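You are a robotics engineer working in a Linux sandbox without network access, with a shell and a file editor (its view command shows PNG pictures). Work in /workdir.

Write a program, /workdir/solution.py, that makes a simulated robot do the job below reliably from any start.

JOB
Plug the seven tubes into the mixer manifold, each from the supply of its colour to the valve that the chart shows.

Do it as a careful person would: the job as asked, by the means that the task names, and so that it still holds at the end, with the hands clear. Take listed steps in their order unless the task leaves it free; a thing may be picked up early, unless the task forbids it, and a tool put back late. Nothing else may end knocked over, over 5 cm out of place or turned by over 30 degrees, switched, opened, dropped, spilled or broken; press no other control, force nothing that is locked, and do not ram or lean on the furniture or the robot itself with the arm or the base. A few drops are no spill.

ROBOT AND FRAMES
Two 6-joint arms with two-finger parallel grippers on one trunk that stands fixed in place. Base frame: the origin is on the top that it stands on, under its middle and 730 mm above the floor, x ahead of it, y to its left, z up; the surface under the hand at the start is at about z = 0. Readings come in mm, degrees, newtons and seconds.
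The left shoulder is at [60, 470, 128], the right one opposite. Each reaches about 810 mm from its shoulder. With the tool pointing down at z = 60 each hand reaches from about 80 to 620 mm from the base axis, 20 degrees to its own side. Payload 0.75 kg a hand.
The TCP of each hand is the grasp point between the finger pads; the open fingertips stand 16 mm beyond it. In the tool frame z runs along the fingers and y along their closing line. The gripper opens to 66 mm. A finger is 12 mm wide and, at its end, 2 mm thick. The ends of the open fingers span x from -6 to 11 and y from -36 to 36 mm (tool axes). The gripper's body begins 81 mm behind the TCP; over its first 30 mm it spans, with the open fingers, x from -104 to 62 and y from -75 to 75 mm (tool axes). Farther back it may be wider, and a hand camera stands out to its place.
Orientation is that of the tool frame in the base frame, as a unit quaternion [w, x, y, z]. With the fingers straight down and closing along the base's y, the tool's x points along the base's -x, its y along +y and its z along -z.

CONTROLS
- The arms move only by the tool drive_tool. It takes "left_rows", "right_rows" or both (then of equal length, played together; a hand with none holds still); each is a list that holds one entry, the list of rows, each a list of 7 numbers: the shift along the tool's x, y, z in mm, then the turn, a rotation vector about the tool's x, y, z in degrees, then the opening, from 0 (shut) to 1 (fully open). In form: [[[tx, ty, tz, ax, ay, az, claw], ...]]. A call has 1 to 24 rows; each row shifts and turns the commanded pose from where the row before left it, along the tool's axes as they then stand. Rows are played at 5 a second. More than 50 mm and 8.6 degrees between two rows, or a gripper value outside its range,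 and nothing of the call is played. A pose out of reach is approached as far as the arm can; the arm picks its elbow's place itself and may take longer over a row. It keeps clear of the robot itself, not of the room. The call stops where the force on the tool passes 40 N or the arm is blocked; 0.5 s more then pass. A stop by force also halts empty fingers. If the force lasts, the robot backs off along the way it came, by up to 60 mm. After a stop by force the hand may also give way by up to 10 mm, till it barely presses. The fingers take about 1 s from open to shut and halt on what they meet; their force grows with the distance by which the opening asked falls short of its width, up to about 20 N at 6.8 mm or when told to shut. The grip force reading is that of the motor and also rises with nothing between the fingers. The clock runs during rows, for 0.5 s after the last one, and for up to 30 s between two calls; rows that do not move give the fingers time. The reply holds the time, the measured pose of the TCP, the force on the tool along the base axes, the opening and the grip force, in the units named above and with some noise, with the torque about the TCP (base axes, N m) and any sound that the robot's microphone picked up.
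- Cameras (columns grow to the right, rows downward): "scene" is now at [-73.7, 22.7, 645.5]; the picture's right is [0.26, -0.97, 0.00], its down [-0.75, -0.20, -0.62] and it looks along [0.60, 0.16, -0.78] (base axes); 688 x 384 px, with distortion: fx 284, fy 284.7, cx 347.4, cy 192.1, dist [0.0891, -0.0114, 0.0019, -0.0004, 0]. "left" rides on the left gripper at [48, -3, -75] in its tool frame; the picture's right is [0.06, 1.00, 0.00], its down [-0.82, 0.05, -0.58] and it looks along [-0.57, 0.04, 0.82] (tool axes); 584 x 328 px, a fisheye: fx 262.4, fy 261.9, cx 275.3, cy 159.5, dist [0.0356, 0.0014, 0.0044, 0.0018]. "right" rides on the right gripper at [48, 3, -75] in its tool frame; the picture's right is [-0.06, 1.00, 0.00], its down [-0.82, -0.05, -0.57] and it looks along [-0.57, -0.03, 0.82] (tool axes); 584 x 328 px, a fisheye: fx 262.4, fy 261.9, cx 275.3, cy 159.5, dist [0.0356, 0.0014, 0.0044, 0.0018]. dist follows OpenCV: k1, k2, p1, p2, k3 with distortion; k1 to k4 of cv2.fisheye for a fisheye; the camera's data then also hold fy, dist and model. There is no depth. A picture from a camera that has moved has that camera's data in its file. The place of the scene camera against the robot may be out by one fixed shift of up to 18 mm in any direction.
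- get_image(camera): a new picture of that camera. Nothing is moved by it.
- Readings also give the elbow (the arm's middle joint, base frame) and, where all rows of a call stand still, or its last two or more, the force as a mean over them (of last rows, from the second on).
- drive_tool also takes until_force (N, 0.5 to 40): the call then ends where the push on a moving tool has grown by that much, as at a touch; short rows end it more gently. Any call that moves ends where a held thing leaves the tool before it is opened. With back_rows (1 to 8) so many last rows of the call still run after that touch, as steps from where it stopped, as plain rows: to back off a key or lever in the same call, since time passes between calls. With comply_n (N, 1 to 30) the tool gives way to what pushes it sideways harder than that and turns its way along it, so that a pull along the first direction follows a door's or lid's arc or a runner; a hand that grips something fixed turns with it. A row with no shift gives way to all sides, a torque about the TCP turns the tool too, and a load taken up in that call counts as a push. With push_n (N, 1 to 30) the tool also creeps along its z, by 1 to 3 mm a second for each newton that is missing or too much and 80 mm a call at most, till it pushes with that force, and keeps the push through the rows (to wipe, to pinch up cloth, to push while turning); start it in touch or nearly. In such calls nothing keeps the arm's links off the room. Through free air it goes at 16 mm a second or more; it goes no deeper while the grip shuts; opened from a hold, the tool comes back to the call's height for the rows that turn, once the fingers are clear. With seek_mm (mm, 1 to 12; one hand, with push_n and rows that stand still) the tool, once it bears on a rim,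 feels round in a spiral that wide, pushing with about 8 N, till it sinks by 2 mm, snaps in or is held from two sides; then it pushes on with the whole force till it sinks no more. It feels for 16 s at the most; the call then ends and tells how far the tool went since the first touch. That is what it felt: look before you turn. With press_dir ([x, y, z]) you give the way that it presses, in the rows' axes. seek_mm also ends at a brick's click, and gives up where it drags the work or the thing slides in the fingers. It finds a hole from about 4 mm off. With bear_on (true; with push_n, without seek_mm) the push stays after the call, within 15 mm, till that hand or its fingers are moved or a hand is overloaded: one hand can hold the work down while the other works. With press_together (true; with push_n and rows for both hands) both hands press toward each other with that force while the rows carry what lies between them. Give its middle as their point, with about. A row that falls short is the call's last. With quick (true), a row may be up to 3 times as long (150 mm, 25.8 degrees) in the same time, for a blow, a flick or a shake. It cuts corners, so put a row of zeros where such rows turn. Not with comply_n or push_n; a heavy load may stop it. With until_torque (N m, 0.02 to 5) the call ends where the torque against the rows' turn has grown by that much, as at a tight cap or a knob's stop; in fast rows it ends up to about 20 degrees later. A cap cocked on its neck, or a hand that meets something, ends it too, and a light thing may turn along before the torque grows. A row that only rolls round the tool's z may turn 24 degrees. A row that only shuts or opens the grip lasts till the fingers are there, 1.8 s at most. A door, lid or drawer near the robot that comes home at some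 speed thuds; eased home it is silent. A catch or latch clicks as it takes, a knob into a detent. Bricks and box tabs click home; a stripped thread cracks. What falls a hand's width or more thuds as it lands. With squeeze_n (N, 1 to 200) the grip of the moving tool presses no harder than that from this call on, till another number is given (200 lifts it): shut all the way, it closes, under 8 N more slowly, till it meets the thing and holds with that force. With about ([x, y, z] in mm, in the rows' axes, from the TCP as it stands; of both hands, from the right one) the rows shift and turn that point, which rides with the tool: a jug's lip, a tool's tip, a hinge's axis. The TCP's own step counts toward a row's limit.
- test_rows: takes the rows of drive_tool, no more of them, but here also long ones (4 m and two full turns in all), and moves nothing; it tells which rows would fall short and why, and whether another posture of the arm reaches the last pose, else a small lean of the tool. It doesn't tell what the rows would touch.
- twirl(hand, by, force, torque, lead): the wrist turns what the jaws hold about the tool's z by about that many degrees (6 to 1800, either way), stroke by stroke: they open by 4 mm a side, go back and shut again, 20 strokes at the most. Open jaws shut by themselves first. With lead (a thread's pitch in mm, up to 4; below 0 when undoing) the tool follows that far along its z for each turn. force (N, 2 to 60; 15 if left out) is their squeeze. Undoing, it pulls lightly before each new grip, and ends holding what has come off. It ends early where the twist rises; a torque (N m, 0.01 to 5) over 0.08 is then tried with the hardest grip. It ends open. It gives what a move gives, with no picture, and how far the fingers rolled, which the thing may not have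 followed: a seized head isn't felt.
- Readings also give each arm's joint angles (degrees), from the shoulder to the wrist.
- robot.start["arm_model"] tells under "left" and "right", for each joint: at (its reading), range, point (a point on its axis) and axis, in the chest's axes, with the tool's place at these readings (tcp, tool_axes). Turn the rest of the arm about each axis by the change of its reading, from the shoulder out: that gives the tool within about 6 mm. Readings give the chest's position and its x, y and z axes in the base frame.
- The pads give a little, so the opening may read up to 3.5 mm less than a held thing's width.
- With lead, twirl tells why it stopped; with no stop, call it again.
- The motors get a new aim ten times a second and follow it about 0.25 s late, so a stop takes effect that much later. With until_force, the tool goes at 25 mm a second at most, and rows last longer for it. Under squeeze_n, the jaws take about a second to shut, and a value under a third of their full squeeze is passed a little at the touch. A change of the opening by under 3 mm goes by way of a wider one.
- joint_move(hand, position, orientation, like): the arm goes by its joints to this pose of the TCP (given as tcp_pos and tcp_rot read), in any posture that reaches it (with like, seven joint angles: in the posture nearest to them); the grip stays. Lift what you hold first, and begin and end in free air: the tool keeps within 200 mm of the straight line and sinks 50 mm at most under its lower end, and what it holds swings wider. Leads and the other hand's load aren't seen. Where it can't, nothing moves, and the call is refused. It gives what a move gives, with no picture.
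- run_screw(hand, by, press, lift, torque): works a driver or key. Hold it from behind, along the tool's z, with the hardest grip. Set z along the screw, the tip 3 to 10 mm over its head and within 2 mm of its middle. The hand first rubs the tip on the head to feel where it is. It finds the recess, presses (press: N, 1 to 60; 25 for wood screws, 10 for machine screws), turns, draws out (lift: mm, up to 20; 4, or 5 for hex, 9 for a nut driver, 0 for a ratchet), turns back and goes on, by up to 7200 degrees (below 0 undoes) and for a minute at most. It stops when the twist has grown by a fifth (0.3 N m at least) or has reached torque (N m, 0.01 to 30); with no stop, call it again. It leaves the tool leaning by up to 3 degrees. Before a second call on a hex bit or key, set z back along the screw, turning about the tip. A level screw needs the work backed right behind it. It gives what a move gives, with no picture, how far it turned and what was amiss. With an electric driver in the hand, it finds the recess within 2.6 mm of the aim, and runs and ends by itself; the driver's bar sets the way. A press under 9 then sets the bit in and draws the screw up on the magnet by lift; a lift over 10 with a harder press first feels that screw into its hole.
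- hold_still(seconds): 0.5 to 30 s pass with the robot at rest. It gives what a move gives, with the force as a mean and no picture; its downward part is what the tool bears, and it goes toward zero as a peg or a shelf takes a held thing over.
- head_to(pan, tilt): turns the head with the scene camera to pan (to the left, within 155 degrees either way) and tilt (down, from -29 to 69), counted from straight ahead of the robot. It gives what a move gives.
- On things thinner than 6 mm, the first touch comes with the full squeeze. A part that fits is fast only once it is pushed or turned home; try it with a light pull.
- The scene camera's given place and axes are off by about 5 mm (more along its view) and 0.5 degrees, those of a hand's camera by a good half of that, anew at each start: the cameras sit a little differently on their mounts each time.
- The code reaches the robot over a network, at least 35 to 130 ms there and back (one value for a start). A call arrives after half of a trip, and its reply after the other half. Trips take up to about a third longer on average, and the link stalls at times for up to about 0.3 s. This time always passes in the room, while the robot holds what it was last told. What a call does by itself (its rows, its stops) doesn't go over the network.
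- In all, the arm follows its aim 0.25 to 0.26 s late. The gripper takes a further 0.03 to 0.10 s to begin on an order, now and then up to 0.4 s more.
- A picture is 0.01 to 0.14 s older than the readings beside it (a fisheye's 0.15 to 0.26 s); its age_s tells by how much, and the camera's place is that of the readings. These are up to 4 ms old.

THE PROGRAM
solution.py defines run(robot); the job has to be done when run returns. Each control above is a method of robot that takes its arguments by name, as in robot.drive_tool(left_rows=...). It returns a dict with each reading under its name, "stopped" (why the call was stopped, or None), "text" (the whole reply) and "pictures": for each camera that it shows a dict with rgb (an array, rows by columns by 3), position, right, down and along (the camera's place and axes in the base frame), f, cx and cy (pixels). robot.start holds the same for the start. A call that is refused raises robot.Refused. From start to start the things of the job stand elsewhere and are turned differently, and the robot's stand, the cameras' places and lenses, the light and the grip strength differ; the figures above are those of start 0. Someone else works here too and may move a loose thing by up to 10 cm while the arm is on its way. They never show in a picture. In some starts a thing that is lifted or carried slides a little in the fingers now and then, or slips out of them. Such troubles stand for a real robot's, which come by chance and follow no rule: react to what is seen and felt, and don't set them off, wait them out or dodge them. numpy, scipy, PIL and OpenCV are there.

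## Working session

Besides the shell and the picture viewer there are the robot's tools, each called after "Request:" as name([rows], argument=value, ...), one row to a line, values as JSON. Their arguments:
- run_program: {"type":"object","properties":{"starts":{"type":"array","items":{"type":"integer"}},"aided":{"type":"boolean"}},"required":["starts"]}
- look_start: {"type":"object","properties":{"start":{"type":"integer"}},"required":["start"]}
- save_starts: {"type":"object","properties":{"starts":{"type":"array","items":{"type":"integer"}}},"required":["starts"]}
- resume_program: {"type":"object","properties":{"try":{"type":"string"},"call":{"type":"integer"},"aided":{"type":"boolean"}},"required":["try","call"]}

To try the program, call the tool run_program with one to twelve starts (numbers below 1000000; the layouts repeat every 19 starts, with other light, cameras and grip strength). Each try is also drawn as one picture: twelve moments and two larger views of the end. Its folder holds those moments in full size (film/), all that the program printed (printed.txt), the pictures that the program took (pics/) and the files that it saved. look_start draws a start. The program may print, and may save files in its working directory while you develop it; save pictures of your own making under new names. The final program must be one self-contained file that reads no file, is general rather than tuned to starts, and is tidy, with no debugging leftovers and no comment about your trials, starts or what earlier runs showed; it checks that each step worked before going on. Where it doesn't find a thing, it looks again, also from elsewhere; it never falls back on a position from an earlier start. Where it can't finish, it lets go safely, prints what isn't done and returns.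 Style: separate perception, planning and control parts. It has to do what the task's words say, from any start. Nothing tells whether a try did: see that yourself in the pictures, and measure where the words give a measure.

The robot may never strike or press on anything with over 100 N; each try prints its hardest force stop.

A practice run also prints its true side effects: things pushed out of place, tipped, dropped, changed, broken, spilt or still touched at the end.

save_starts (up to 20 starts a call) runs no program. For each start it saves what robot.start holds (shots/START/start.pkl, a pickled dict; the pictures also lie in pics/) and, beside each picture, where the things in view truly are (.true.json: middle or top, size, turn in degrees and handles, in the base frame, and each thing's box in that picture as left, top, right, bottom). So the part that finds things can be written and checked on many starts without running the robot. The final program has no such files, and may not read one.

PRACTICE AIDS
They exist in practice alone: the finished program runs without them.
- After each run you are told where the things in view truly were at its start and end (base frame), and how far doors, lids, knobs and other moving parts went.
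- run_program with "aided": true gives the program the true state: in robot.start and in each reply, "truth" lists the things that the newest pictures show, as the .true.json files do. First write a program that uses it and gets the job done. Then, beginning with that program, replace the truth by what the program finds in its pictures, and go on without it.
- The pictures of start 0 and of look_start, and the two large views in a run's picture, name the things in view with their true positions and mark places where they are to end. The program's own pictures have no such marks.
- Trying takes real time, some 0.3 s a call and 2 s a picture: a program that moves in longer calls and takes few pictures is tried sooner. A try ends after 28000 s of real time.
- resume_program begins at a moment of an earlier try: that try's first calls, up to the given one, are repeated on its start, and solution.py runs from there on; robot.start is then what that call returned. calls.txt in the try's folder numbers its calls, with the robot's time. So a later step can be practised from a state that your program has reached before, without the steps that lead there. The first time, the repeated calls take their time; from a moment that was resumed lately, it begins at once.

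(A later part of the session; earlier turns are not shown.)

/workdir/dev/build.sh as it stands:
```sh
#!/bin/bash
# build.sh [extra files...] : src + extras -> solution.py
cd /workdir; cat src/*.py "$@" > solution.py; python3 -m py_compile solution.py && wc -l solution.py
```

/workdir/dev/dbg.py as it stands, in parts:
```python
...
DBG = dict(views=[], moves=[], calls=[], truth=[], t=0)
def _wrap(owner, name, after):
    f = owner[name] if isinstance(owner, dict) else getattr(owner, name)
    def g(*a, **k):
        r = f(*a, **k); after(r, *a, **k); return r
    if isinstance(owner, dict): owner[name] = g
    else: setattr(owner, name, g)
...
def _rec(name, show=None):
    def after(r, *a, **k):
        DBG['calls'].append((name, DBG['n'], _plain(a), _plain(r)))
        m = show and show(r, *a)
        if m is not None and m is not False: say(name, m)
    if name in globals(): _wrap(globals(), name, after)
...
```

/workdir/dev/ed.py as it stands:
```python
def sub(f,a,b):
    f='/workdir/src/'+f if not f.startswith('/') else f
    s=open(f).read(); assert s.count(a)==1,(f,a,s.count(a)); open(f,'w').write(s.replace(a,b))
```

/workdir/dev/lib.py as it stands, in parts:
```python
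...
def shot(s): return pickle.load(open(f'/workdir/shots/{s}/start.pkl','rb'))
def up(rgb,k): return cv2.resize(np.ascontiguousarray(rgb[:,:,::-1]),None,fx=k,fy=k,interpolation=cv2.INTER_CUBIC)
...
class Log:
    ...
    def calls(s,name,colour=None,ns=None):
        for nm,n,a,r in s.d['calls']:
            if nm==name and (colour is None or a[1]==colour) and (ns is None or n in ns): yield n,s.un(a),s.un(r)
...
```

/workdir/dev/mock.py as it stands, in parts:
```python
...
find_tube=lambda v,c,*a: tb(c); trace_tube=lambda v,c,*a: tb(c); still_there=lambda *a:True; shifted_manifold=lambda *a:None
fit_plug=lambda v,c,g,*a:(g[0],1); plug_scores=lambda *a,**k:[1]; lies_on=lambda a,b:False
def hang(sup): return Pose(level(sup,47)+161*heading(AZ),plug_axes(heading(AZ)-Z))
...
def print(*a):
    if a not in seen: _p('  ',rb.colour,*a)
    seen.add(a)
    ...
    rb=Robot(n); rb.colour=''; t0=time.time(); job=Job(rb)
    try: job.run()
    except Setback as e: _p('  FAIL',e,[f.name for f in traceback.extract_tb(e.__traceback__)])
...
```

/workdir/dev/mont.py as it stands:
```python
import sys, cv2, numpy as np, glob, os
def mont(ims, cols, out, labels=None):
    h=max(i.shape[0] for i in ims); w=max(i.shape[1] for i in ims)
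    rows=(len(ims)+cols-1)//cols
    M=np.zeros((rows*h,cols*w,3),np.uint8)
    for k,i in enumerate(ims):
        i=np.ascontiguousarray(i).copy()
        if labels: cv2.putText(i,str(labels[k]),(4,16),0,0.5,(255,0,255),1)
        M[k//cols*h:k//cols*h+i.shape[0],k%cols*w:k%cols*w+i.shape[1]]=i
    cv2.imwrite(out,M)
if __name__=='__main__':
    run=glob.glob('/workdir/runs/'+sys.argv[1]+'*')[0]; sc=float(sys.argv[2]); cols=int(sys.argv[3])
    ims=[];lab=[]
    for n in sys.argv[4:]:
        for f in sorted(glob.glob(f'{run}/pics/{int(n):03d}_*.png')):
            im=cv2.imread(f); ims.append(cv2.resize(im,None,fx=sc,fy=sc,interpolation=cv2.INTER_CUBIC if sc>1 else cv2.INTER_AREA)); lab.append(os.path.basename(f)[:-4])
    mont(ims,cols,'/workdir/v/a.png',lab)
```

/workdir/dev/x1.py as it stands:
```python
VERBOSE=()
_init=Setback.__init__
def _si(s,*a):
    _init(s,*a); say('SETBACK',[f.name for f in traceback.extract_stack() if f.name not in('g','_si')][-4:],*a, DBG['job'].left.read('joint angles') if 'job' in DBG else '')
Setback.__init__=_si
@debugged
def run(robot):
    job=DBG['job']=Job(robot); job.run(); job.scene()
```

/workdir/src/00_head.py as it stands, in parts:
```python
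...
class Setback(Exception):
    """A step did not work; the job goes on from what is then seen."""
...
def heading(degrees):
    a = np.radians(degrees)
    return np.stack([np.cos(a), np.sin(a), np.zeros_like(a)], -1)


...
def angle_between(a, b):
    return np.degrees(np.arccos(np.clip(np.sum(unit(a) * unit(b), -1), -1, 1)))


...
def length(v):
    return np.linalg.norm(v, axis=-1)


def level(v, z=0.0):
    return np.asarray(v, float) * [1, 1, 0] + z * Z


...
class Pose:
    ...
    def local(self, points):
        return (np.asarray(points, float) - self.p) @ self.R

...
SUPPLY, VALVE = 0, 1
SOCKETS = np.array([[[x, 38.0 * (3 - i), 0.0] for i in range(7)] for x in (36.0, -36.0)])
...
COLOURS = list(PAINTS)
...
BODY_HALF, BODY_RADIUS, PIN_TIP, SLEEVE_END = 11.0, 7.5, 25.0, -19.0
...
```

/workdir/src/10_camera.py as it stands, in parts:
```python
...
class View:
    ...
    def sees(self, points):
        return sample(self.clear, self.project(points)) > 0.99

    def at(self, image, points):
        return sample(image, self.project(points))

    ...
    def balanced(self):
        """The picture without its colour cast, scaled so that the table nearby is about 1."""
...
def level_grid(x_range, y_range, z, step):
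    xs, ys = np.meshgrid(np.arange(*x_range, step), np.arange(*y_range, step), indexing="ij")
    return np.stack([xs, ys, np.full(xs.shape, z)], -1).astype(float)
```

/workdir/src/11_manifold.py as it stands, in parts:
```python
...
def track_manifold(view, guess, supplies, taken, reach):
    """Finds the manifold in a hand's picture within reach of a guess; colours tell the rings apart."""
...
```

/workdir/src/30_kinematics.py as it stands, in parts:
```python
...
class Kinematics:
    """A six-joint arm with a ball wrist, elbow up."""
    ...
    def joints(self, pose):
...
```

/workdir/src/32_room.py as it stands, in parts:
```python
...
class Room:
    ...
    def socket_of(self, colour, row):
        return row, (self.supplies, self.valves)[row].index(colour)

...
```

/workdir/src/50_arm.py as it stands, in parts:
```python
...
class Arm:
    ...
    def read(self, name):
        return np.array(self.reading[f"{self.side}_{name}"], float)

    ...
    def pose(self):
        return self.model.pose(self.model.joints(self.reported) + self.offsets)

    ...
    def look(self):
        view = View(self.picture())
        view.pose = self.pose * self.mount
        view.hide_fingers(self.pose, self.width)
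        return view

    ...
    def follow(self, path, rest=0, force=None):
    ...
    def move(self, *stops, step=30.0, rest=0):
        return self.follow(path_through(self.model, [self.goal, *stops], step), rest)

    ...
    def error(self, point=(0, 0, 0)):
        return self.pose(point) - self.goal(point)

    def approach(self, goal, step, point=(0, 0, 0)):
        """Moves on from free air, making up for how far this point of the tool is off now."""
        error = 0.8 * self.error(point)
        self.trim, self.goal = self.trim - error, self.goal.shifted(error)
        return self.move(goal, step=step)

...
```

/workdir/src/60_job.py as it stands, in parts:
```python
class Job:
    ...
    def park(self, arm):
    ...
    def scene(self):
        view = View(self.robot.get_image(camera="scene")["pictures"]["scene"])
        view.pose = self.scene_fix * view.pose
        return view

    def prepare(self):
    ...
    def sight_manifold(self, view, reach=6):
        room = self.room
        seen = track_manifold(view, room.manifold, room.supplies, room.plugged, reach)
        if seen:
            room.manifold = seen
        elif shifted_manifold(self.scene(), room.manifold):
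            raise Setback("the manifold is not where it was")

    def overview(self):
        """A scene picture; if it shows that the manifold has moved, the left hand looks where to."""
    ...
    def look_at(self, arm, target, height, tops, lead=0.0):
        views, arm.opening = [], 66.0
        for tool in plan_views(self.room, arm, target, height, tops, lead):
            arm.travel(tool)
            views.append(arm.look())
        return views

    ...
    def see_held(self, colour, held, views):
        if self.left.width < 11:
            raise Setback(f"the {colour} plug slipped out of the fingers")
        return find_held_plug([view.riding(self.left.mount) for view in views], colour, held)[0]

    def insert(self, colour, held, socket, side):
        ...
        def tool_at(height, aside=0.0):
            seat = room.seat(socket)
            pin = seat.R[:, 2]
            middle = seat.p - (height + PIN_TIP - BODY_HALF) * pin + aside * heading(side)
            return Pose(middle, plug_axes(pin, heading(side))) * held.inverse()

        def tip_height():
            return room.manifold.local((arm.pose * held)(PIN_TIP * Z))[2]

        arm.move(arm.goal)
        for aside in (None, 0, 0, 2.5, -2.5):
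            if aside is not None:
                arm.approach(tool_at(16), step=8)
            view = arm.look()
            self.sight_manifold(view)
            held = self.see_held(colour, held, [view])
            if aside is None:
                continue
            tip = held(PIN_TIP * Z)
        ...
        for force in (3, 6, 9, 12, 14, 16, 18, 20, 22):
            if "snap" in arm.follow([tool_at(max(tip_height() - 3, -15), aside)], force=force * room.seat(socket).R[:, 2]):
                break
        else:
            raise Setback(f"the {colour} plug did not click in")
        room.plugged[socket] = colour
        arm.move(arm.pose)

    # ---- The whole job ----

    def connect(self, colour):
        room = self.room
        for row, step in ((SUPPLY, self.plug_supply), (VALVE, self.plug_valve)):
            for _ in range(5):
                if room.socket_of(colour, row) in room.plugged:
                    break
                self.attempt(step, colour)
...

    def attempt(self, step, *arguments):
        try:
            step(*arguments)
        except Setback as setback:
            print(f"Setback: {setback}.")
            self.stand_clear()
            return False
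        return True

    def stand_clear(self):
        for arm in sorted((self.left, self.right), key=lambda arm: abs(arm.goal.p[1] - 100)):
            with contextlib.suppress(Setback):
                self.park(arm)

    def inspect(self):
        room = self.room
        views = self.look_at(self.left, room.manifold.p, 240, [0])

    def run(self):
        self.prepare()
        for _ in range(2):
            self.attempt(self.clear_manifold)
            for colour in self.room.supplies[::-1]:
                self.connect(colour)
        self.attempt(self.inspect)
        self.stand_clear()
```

View /workdir/v/a.png

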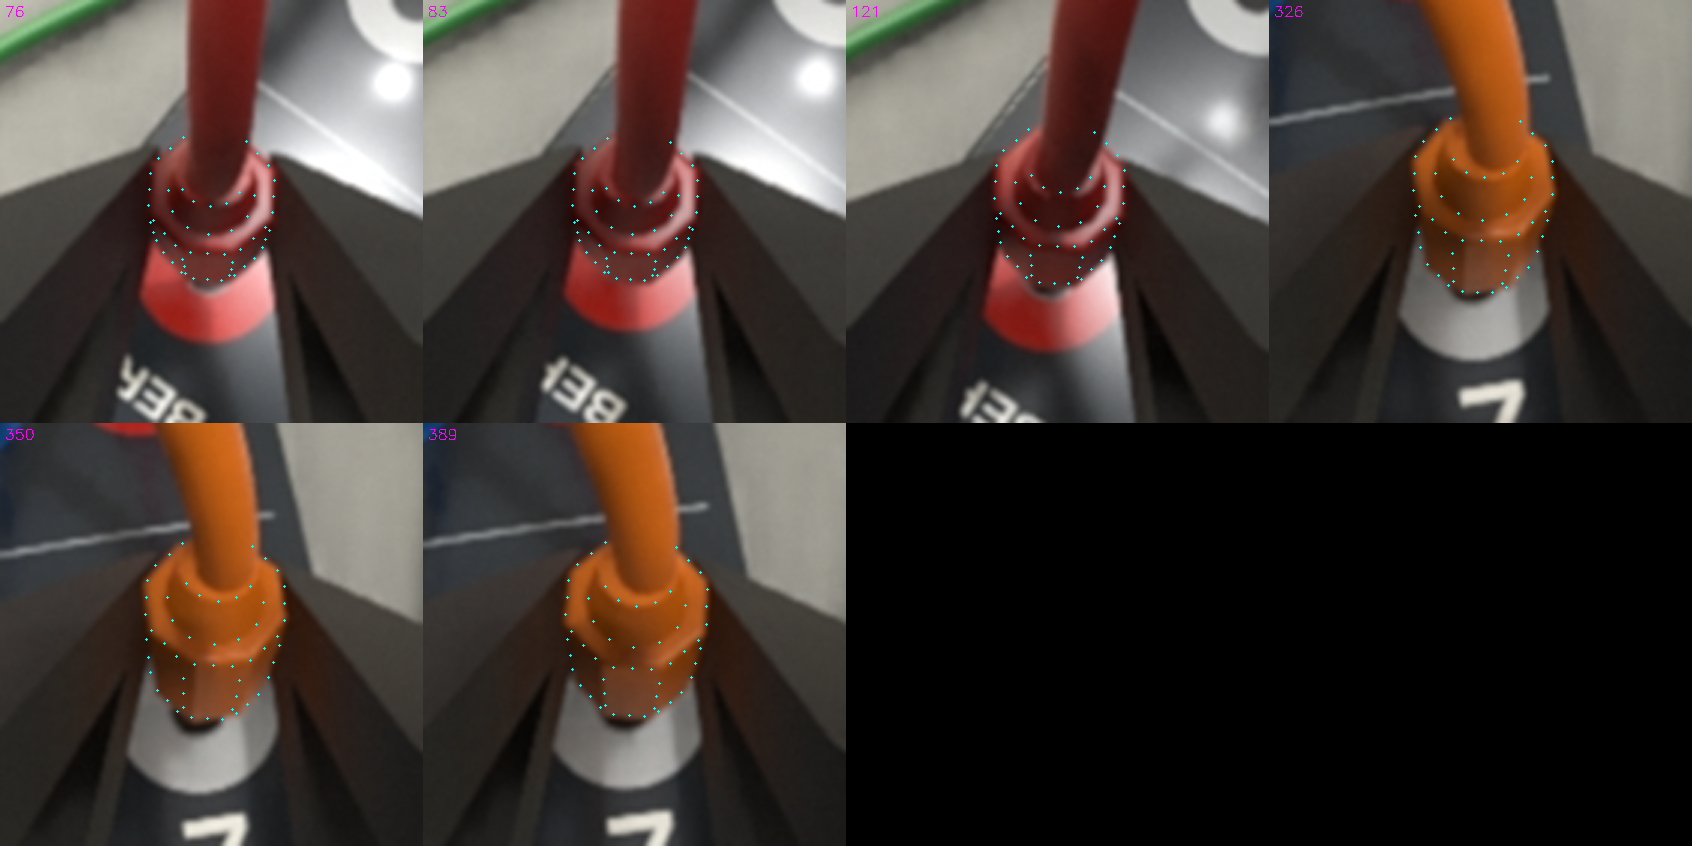

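```bash
cd /workdir; cat > dev/ins.py <<'EOF'
exec(open('/workdir/dev/lib.py').read())
import re
ALL=len(sys.argv)>2
for d in sorted(glob.glob('/workdir/runs/'+sys.argv[1])):
    L=Log(os.path.basename(d)); txt=open(d+'/printed.txt').read(); snaps=[int(x) for x in re.findall(r'\[(\d+) \d+\] heard: snap',txt)]
    K=Kinematics(shot(0),'left'); mv={m[1]:m for m in L.d['moves'] if m[0]=='left'}
    M={n:r for n,a,r in L.calls('track_manifold')}; H=[(n,a,r) for n,a,r in L.calls('find_held_plug') if n in M]; last=None
    for k,(n,a,r) in enumerate(H):
        last=M[n] or last; v=L.d['views'][a[0][0].id]; prev=max(i for i in mv if i<n); off=K.joints(Pose(*v['tool']))-mv[prev][3]
        seq=[];i=n+1
        while i in mv and mv[i][9]<20:
            tip=last.local((K.pose(mv[i][3]+off)*r[0])(PIN_TIP*Z)); seq.append((tip,mv[i][7][2],i in snaps)); i+=1
            if seq[-1][2]: break
        if len(seq)<3: continue
        j=next((j for j,s in enumerate(seq) if s[0][2]<0.3),len(seq)-1); t=seq[j-1][0]; S=SOCKETS.reshape(-1,3); e=t-S[length(S-t).argmin()]
        if ALL or not seq[-1][2] or len(seq)-j>6: print(L.name[4:],n,a[1][:3],'SV'[int(t[0]<0)],'hz %.0f sl %.0f'%(r[0].p[2],angle_between(r[0].R[:,2],Z)),e[:2].round(1),' '.join('%.1f/%.0f'%(s[0][2],s[1]) for s in seq[j:] if s[0][2]<5),'SNAP'*seq[-1][2])
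EOF
python3 dev/ins.py '018_start1[01]' 1; echo; python3 dev/ins.py '01[78]_*'
```

```text
start10 69 red S hz 16 sl 43 [0.5 0.2] -4.7/4 -8.7/4 -10.5/10 -15.7/10 SNAP
start10 98 red V hz 8 sl 48 [-1.4  0. ] -3.4/4 
start10 107 red V hz 8 sl 48 [-0.1  0.1] -3.9/4 -6.8/3 -9.2/10 -13.1/10 SNAP
start10 156 blu S hz 17 sl 43 [ 0.4 -0.1] -4.1/2 -6.9/4 -10.1/7 -12.6/13 -16.3/14 SNAP
start10 186 blu V hz 10 sl 53 [ 0.1 -0.6] -2.5/4 
start10 195 blu V hz 10 sl 51 [ 0.5 -0.3] -3.5/3 -4.7/6 -7.4/6 -9.7/11 -13.9/12 SNAP
start10 243 ora S hz 16 sl 41 [ 0.7 -0.6] -4.0/4 -7.3/4 -9.4/8 -14.1/9 SNAP
start10 274 ora V hz 10 sl 49 [0.1 0.4] -2.6/3 
start10 283 ora V hz 10 sl 49 [0.1 0.4] -3.6/4 -5.4/7 -8.7/7 -10.6/13 -14.9/14 SNAP
start10 333 gre S hz 17 sl 44 [-0.3 -0.1] -4.1/2 -6.1/4 -9.6/6 -12.0/12 -16.4/14 SNAP
start10 363 gre V hz 9 sl 52 [-0.4  0.5] -4.4/4 -7.7/5 -10.3/12 -14.2/9 SNAP
start10 412 yel S hz 15 sl 41 [ 0.2 -0.1] -3.4/4 
start10 419 yel S hz 16 sl 40 [-1.6  0.2] -4.7/3 -7.8/4 -9.8/10 -13.3/9 SNAP
start10 449 yel V hz 9 sl 49 [-0.1  0. ] -4.8/5 -7.9/6 -9.7/11 -13.1/11 SNAP
start10 498 whi S hz 15 sl 43 [ 0.2 -0.4] -3.5/4 -6.5/4 -9.0/10 -12.8/10 SNAP
start10 527 whi V hz 9 sl 49 [0.1 0.1] -4.4/5 -7.3/5 -9.3/12 -12.4/10 SNAP
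start10 576 bro S hz 17 sl 43 [ 0.5 -0.2] -4.9/2 -8.0/5 -11.8/6 -16.4/9 SNAP
start10 607 bro V hz 11 sl 52 [ 0.5 -1.9] -4.8/4 -6.9/4 -9.6/8 -12.6/11 -15.5/14 SNAP
start11 72 red S hz 15 sl 43 [ 1.1 -0.1] 0.0/1 2.8/1 -5.9/2 -9.5/3 -11.5/9 -15.4/10 SNAP
start11 103 red V hz 11 sl 47 [-0.1 -0.4] -5.1/5 -8.5/5 -10.4/10 -15.3/12 SNAP
start11 152 blu S hz 14 sl 46 [-0.6  0.7] -4.7/3 -9.3/4 -11.2/10 -15.5/10 SNAP
start11 183 blu V hz 10 sl 50 [-0.3  0.5] -4.3/4 -7.1/4 -9.8/10 -13.9/9 SNAP
start11 232 ora S hz 17 sl 40 [-0.6  0.4] -4.2/2 -7.0/4 -10.7/5 -12.7/10 -16.6/10 SNAP
start11 264 ora V hz 11 sl 48 [0.1 0.5] -4.2/7 -7.0/6 -9.4/12 -12.9/11 SNAP
start11 315 gre S hz 16 sl 47 [ 0.4 -0.6] -4.6/3 -7.7/4 -10.4/7 -11.7/12 -15.9/13 SNAP
start11 347 gre V hz 10 sl 53 [0.7 0.6] -4.8/5 -8.1/4 -10.4/10 -12.8/10 -15.0/14 SNAP
start11 397 yel S hz 14 sl 45 [-0.3 -0.4] -5.5/3 -8.9/4 -11.8/12 -16.0/12 SNAP
start11 426 yel V hz 11 sl 46 [ 0.  -0.3] -3.6/6 -5.5/4 -7.0/6 -10.4/9 -13.5/14 SNAP
start11 478 whi S hz 16 sl 45 [1.4 0.7] -3.6/3 -5.9/4 -9.6/5 -11.9/12 -15.8/13 SNAP
start11 510 whi V hz 11 sl 48 [ 0.4 -0.2] -4.1/4 -6.2/4 -8.9/9 -12.5/10 -14.6/16 SNAP
start11 560 bro S hz 17 sl 44 [-0.3  0.5] -4.9/1 -7.4/4 -10.6/5 -13.1/13 -17.1/13 SNAP
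start11 593 bro V hz 11 sl 54 [-0.1 -0.5] -5.6/3 -8.9/4 -11.9/12 -14.9/11 -16.4/11 SNAP

start0 68 red S hz 15 sl 43 [-0.3 -0.2] 0.0/2 
start0 156 blu S hz 16 sl 42 [-0.3  0.1] -1.3/2 
start0 163 blu S hz 16 sl 42 [ 1.2 -1.2] -0.4/-1 2.8/-2 -2.7/1 
start0 172 blu S hz 16 sl 42 [1.2 1.5] -2.4/6 
start0 212 blu V hz 9 sl 50 [-1.1  0. ]  
start0 294 ora V hz 10 sl 48 [0.4 0.5] -2.9/4 
start0 303 ora V hz 10 sl 48 [ 0.2 -0. ] -2.4/6 
start0 312 ora V hz 10 sl 48 [-3.1 -0.6] -1.7/4 
start0 321 ora V hz 10 sl 48 [ 2.8 -1.3]  
start0 402 gre S hz 15 sl 43 [ 0.6 -1. ] -4.1/3 -4.1/7 -4.2/11 -4.3/14 -4.9/18 -7.1/19 -14.1/17 -14.5/21 -22.8/15 SNAP
start1 284 ora V hz 10 sl 47 [0.8 0.5] -3.4/4 
start3 222 ora S hz 16 sl 40 [0.4 0.2] -3.3/3 
start3 260 ora V hz 10 sl 47 [-0.4  0.4] -3.3/4 
start9 68 red S hz 18 sl 40 [-1.6  0.6] -1.5/3 
start9 228 ora S hz 17 sl 40 [-0.3  0.9] -3.3/2 
start10 98 red V hz 8 sl 48 [-1.4  0. ] -3.4/4 
start10 186 blu V hz 10 sl 53 [ 0.1 -0.6] -2.5/4 
start10 274 ora V hz 10 sl 49 [0.1 0.4] -2.6/3 
start10 412 yel S hz 15 sl 41 [ 0.2 -0.1] -3.4/4 
start11 72 red S hz 15 sl 43 [ 1.1 -0.1] 0.0/1 2.8/1 -5.9/2 -9.5/3 -11.5/9 -15.4/10 SNAP
start12 100 red V hz 10 sl 50 [-0.3 -0.8] -2.9/3 
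start12 349 gre V hz 12 sl 49 [-0.3 -0.2] -1.7/9 
start12 485 whi S hz 15 sl 43 [-1.6  0.5] -3.3/1 
start12 524 whi V hz 11 sl 52 [-0.5 -0.3] -2.5/10 
start14 611 whi V hz 10 sl 46 [ 0.7 -0.6] -3.1/4 
start14 620 whi V hz 10 sl 46 [-0.2 -0.2] -3.4/6 
start14 628 whi V hz 11 sl 46 [-1.8 -1. ] -2.4/3 
start14 872 gre S hz 17 sl 45 [1.2 2.1] -0.0/21 
start14 881 gre S hz 17 sl 45 [2.6 0.2] -0.9/18 
start14 890 gre S hz 17 sl 45 [2.9 2.6] -0.0/16 
start14 899 gre S hz 17 sl 45 [ 1.1 -2.5] 0.2/19 
start14 945 gre S hz 14 sl 45 [ 1.8 -0.2] 0.2/18 
start14 954 gre S hz 14 sl 44 [-3.4  2.3]  
start14 963 gre S hz 15 sl 44 [-3.3  2.8]  
start14 972 gre S hz 15 sl 45 [ 0.3 -2.9] -0.0/18 
start14 1003 gre S hz 15 sl 45 [ 1.7 -0. ] -0.2/18 
start14 1012 gre S hz 15 sl 44 [-1.2  0.2]  
start14 1019 gre S hz 15 sl 46 [-4.5  2.4]  
start14 1028 gre S hz 15 sl 44 [ 0.3 -3.4] -0.4/18 
start14 1059 gre S hz 15 sl 47 [-4.3  1.1]  
start14 1068 gre S hz 15 sl 46 [-3.5  1.6]  
start14 1077 gre S hz 15 sl 47 [-3.2  2.2]  
start14 1086 gre S hz 16 sl 46 [-0.4 -2.6] -0.5/16 
start14 1117 gre S hz 15 sl 47 [-4.7  1.5]  
start14 1126 gre S hz 15 sl 46 [-5.3  1.4]  
start14 1135 gre S hz 15 sl 47 [-3.5  3. ]  
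start14 1144 gre S hz 16 sl 47 [ 0.8 -2.5] -0.0/20 
start2 173 blu S hz 15 sl 44 [ 2.1 -2.5] -1.0/-1 -2.3/1 
start2 212 blu V hz 11 sl 50 [0.  0.3] -3.2/3 
start2 265 ora S hz 17 sl 39 [ 0.5 -0.3] -3.1/1 
start4 69 red S hz 18 sl 40 [-0.1  0.3] 0.1/1 
start4 76 red S hz 19 sl 40 [0.1 0.6] -3.5/5 
start4 83 red S hz 19 sl 40 [2.2 1. ] -3.6/4 -3.6/10 -3.7/12 -3.8/15 -3.8/17 -3.9/19 -3.9/22 -4.0/23 -4.0/26 -4.2/27 
start4 201 blu S hz 16 sl 42 [-1.  -0.5] -3.3/3 
start4 240 blu V hz 10 sl 49 [-0.5 -0.3] -2.9/3 
start4 326 ora V hz 9 sl 48 [ 0.  -0.4] -3.3/4 
start4 334 ora V hz 9 sl 48 [0.1 0.4] -3.2/6 
start4 343 ora V hz 9 sl 48 [-2.7  0.9] -0.4/9 
start4 350 ora V hz 9 sl 49 [ 2.9 -0.4] -0.0/10 
start4 380 ora V hz 8 sl 47 [0.3 0.1] -2.6/3 
start4 389 ora V hz 8 sl 47 [0.1 0.4] -2.9/4 
start4 397 ora V hz 8 sl 47 [-1.9 -1.4]  
start4 485 gre V hz 9 sl 52 [-0.7 -0.9] -2.2/8 
start8 204 blu V hz 11 sl 49 [-0.4  0.3] -2.7/5 
```

```bash
cd /workdir; cat > /tmp/e.py <<'EOF'
exec(open('/workdir/dev/ed.py').read())
s=open('/workdir/src/60_job.py').read()
a=s.index('        arm.move(arm.goal)\n'); b=s.index('    # ---- The whole job')
s=s[:a]+'''        def look():
            view = arm.look()
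            self.sight_manifold(view)
            return self.see_held(colour, held, [view])

        def enter(aside):
            tip = held(PIN_TIP * Z)
            for height in (10, 6, 4, 3, 2.5):
                arm.approach(tool_at(height, aside), 3.1, tip)
                if height < 5 and length(level(arm.error(tip))) < 0.6:
                    break
            arm.approach(tool_at(-5, aside), 2.5, tip)

        def clicks_in(aside):
            for force in (2, 4, 6, 9, 12, 14, 16, 18, 20, 22):
                if tip_height() > -5.5 and arm.read("contact_force")[2] > 8.5:
                    return False
                if "snap" in arm.follow([tool_at(max(tip_height() - 3, -15), aside)], force=-force * Z):
                    return True
            return False

        arm.move(arm.goal)
        held = look()
        for aside in (0, 0, 2, -2, 0):
            arm.approach(tool_at(16), step=8)
            held = look()
            enter(aside)
            if clicks_in(aside):
                room.plugged[socket] = colour
                arm.move(arm.pose)
                return
            arm.move(tool_at(25), step=5)
        raise Setback(f"the {colour} plug did not click in")

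'''+s[b:]
open('/workdir/src/60_job.py','w').write(s)
EOF
python3 /tmp/e.py; cat > /tmp/v.py <<'EOF'
exec(open('/workdir/dev/lib.py').read())
ims=[];lab=[]
for r in ('018_start10','018_start5','018_start14'):
    L=Log(r); I=[i for i,v in enumerate(L.d['views']) if 'inspect' in v['where']]
    for i in I+[-1]:
        v=L.view(i); ims.append(up(v.rgb,1) if v.fisheye else cv2.resize(v.rgb[120:250,230:461,::-1],(584,328),interpolation=cv2.INTER_CUBIC)); lab.append(r)
mont(ims,3,'/workdir/v/a.png',lab)
EOF
python3 /tmp/v.py
```

```text
(no output)
```

View /workdir/v/a.png

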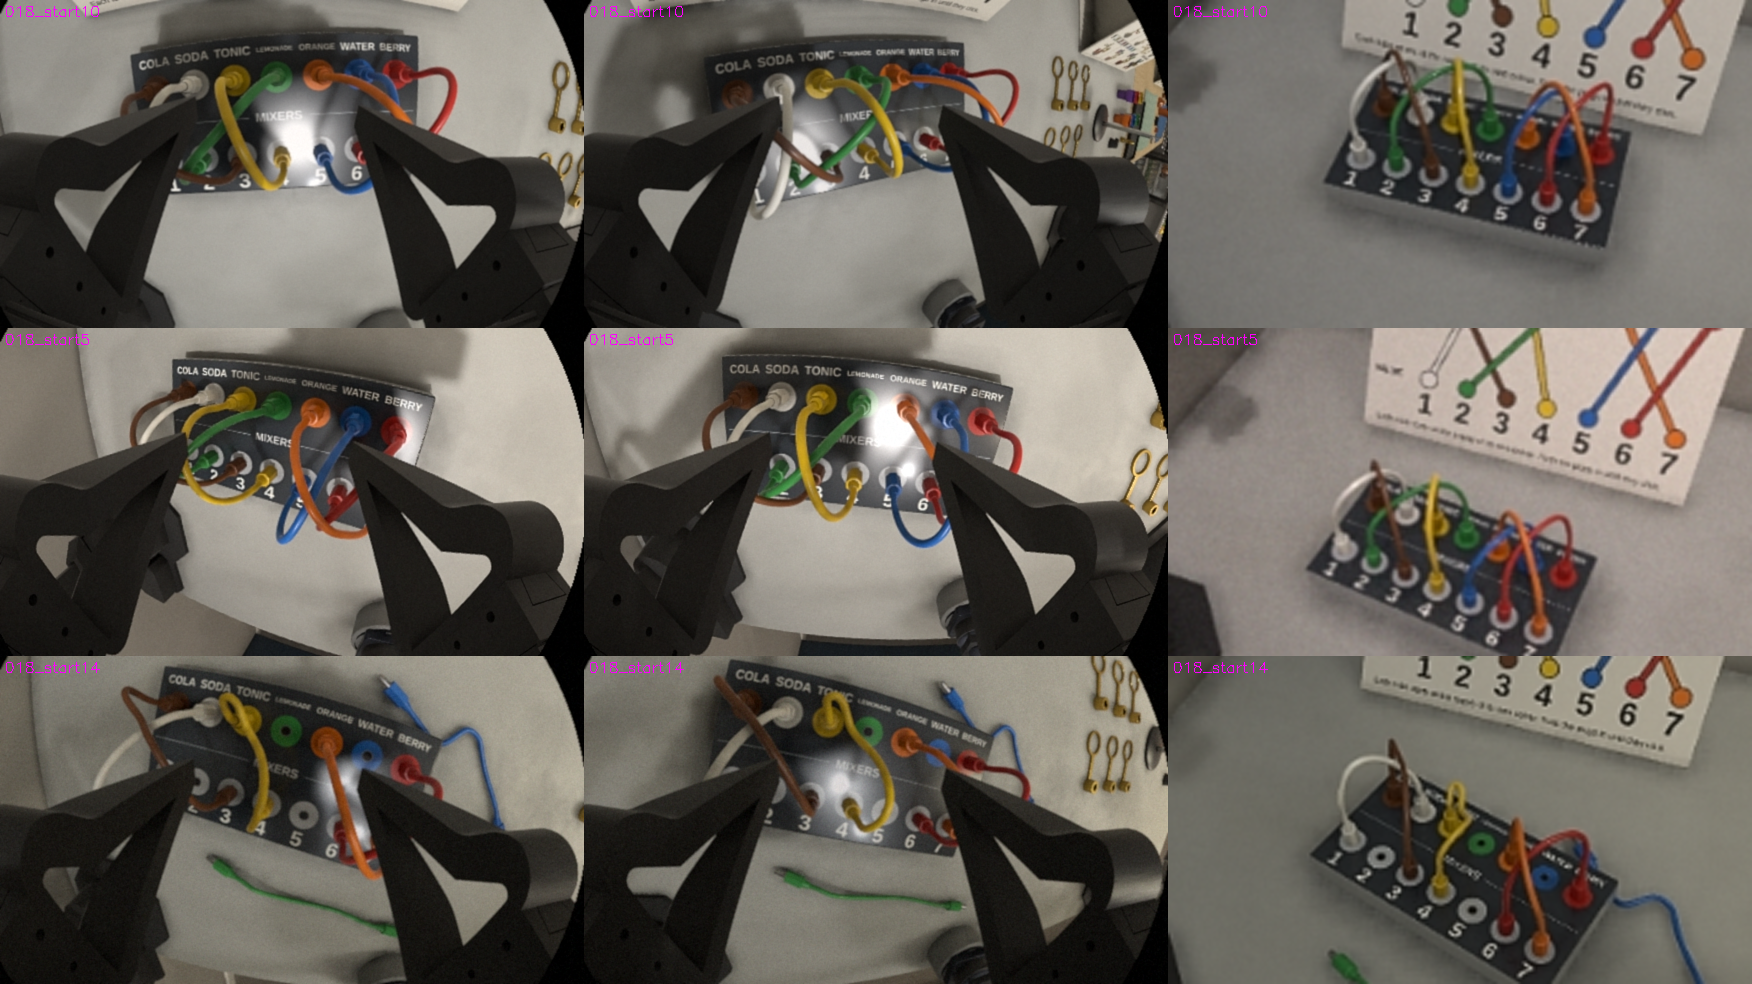

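```bash
cd /workdir; cat >> src/11_manifold.py <<'EOF'


def hole_contrasts(view, manifold):
    """For each socket, how much darker its middle is than the ring all round it."""
    middles = SOCKETS[:, :, None] + level_grid((-3, 4), (-3, 4), 0, 1).reshape(-1, 3)
    spots = manifold(middles[..., None, :] + np.multiply.outer([1.5, 7], heading(np.arange(0, 360, 30)))[:, None, None, None])
    hole, ring = view.at(view.balanced.max(-1), spots) + 0.02
    return ((1 - hole.mean(-1) / ring.min(-1)) * view.sees(spots[1]).all(-1)).max(-1)
EOF
cat > /tmp/v.py <<'EOF'
exec(open('/workdir/dev/lib.py').read())
for d in sorted(glob.glob('runs/018_*')):
    L=Log(os.path.basename(d)); I=[i for i,v in enumerate(L.d['views']) if 'inspect' in v['where']]
    T=[(a,r) for n,a,r in L.calls('track_manifold') if r]; M=T[-1][1]; out=[]
    for i in I:
        v=L.view(i); m=track_manifold(v,M,COLOURS,list(np.ndindex(2,7)),6); c=hole_contrasts(v,m or M); out+=[m is not None,np.sort(c.ravel())[-5:]]
    print(L.name,*out,'empty',hole_contrasts(T[0][0][0],T[0][1])[0], hole_contrasts(L.view(-1),M).max().round(2))
EOF
python3 /tmp/v.py
```

```text
018_start10 True [0.06 0.14 0.16 0.2  0.28] True [0.11 0.11 0.16 0.18 0.31] empty [-0.    0.48  0.74  0.63  0.72 -0.   -0.  ] 0.19
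018_start11 True [0.03 0.05 0.05 0.08 0.19] True [0.08 0.1  0.13 0.14 0.33] empty [-0.    0.78  0.77  0.63  0.74  0.75 -0.  ] 0.17
018_start12 True [-0.    0.   -0.    0.02  0.09] True [0.1  0.11 0.16 0.17 0.23] empty [-0.    0.81  0.79  0.68  0.79  0.61 -0.  ] 0.15
018_start14 True [0.14 0.25 0.69 0.7  0.77] True [0.14 0.14 0.19 0.27 0.5 ] empty [-0.    0.8   0.76  0.69  0.76 -0.   -0.  ] 0.69
018_start2 True [-0.   -0.   -0.   -0.    0.04] True [0.1  0.12 0.13 0.15 0.36] empty [-0.   -0.    0.78  0.65  0.78  0.78 -0.  ] 0.16
018_start4 True [-0.01 -0.   -0.   -0.    0.03] True [-0.    0.06  0.12  0.15  0.19] empty [-0.   -0.    0.75  0.65  0.78  0.73 -0.  ] 0.17
018_start5 True [0.03 0.03 0.09 0.15 0.23] True [0.05 0.06 0.09 0.1  0.2 ] empty [-0.    0.75  0.72  0.59  0.72  0.75 -0.  ] 0.16
018_start8 True [0.04 0.1  0.11 0.6  0.72] True [0.08 0.08 0.12 0.19 0.86] empty [-0.    0.79  0.77  0.65  0.77 -0.   -0.  ] 0.6
```

```bash
cd /workdir; cat > /tmp/e.py <<'EOF'
exec(open('/workdir/dev/ed.py').read())
s=open('/workdir/src/60_job.py').read()
a=s.index('    def attempt(self')
s=s[:a]+'''    def attempt(self, step, *arguments):
        try:
            step(*arguments)
        except (Setback, self.robot.Refused) as setback:
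            print(f"Setback: {setback}.")
            self.stand_clear()

    def stand_clear(self):
        for arm in sorted((self.left, self.right), key=lambda arm: abs(arm.goal.p[1] - 100)):
            with contextlib.suppress(Setback, self.robot.Refused):
                self.park(arm)

    def inspect(self):
        """Counts as open again each socket whose hole can be seen."""
        room = self.room
        views = [self.overview(), *self.look_at(self.left, room.manifold(-70 * X), 250, [0])]
        contrasts = np.max([hole_contrasts(view, room.manifold) for view in views], axis=0)
        room.plugged = {socket: colour for socket, colour in room.plugged.items() if contrasts[socket] < 0.5}

    def open_ends(self):
        room = self.room
        return [f"{colour} {name}" for colour in COLOURS for row, name in ((SUPPLY, "supply"), (VALVE, "valve"))
                if not room.plugged or room.socket_of(colour, row) not in room.plugged]

    def work(self):
        self.prepare()
        for _ in range(3):
            self.attempt(self.clear_manifold)
            for colour in self.room.supplies[::-1]:
                self.connect(colour)
            self.attempt(self.inspect)
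            if not self.open_ends():
                break


def run(robot):
    job = Job(robot)
    job.attempt(job.work)
    job.stand_clear()
    open_ends = job.open_ends()
    print(f"Not done: {', '.join(open_ends)}." if open_ends else "All seven tubes are plugged in as the chart shows.")
'''
open('/workdir/src/60_job.py','w').write(s)
sub('/workdir/dev/x1.py','''@debugged
def run(robot):
    job=DBG['job']=Job(robot); job.run(); job.scene()''','''_wrap(Job,'__init__',lambda r,job,*a: DBG.update(job=job))
_rec('hole_contrasts', lambda r,*a: round(float(r.max()),2))
_run=run
@debugged
def run(robot):
    _run(robot); DBG['job'].scene()''')
EOF
python3 /tmp/e.py; sed -i 's/try: job.run()/try: job.work()/; s/^fit_plug=lambda/hole_contrasts=lambda *a:np.zeros((2,7)); fit_plug=lambda/' dev/mock.py; bash dev/build.sh dev/dbg.py dev/x1.py; timeout 500 python3 dev/mock.py 0 6
```

```text
1814 solution.py
0 t 819 cpu 12 {'m': (0, 'park', 'bro'), 'c': (14, 'take_tube', 'gre')}
6 t 850 cpu 12 {'m': (4, 'park', 'bro'), 'c': (8, 'gripping', 'blu')}
```

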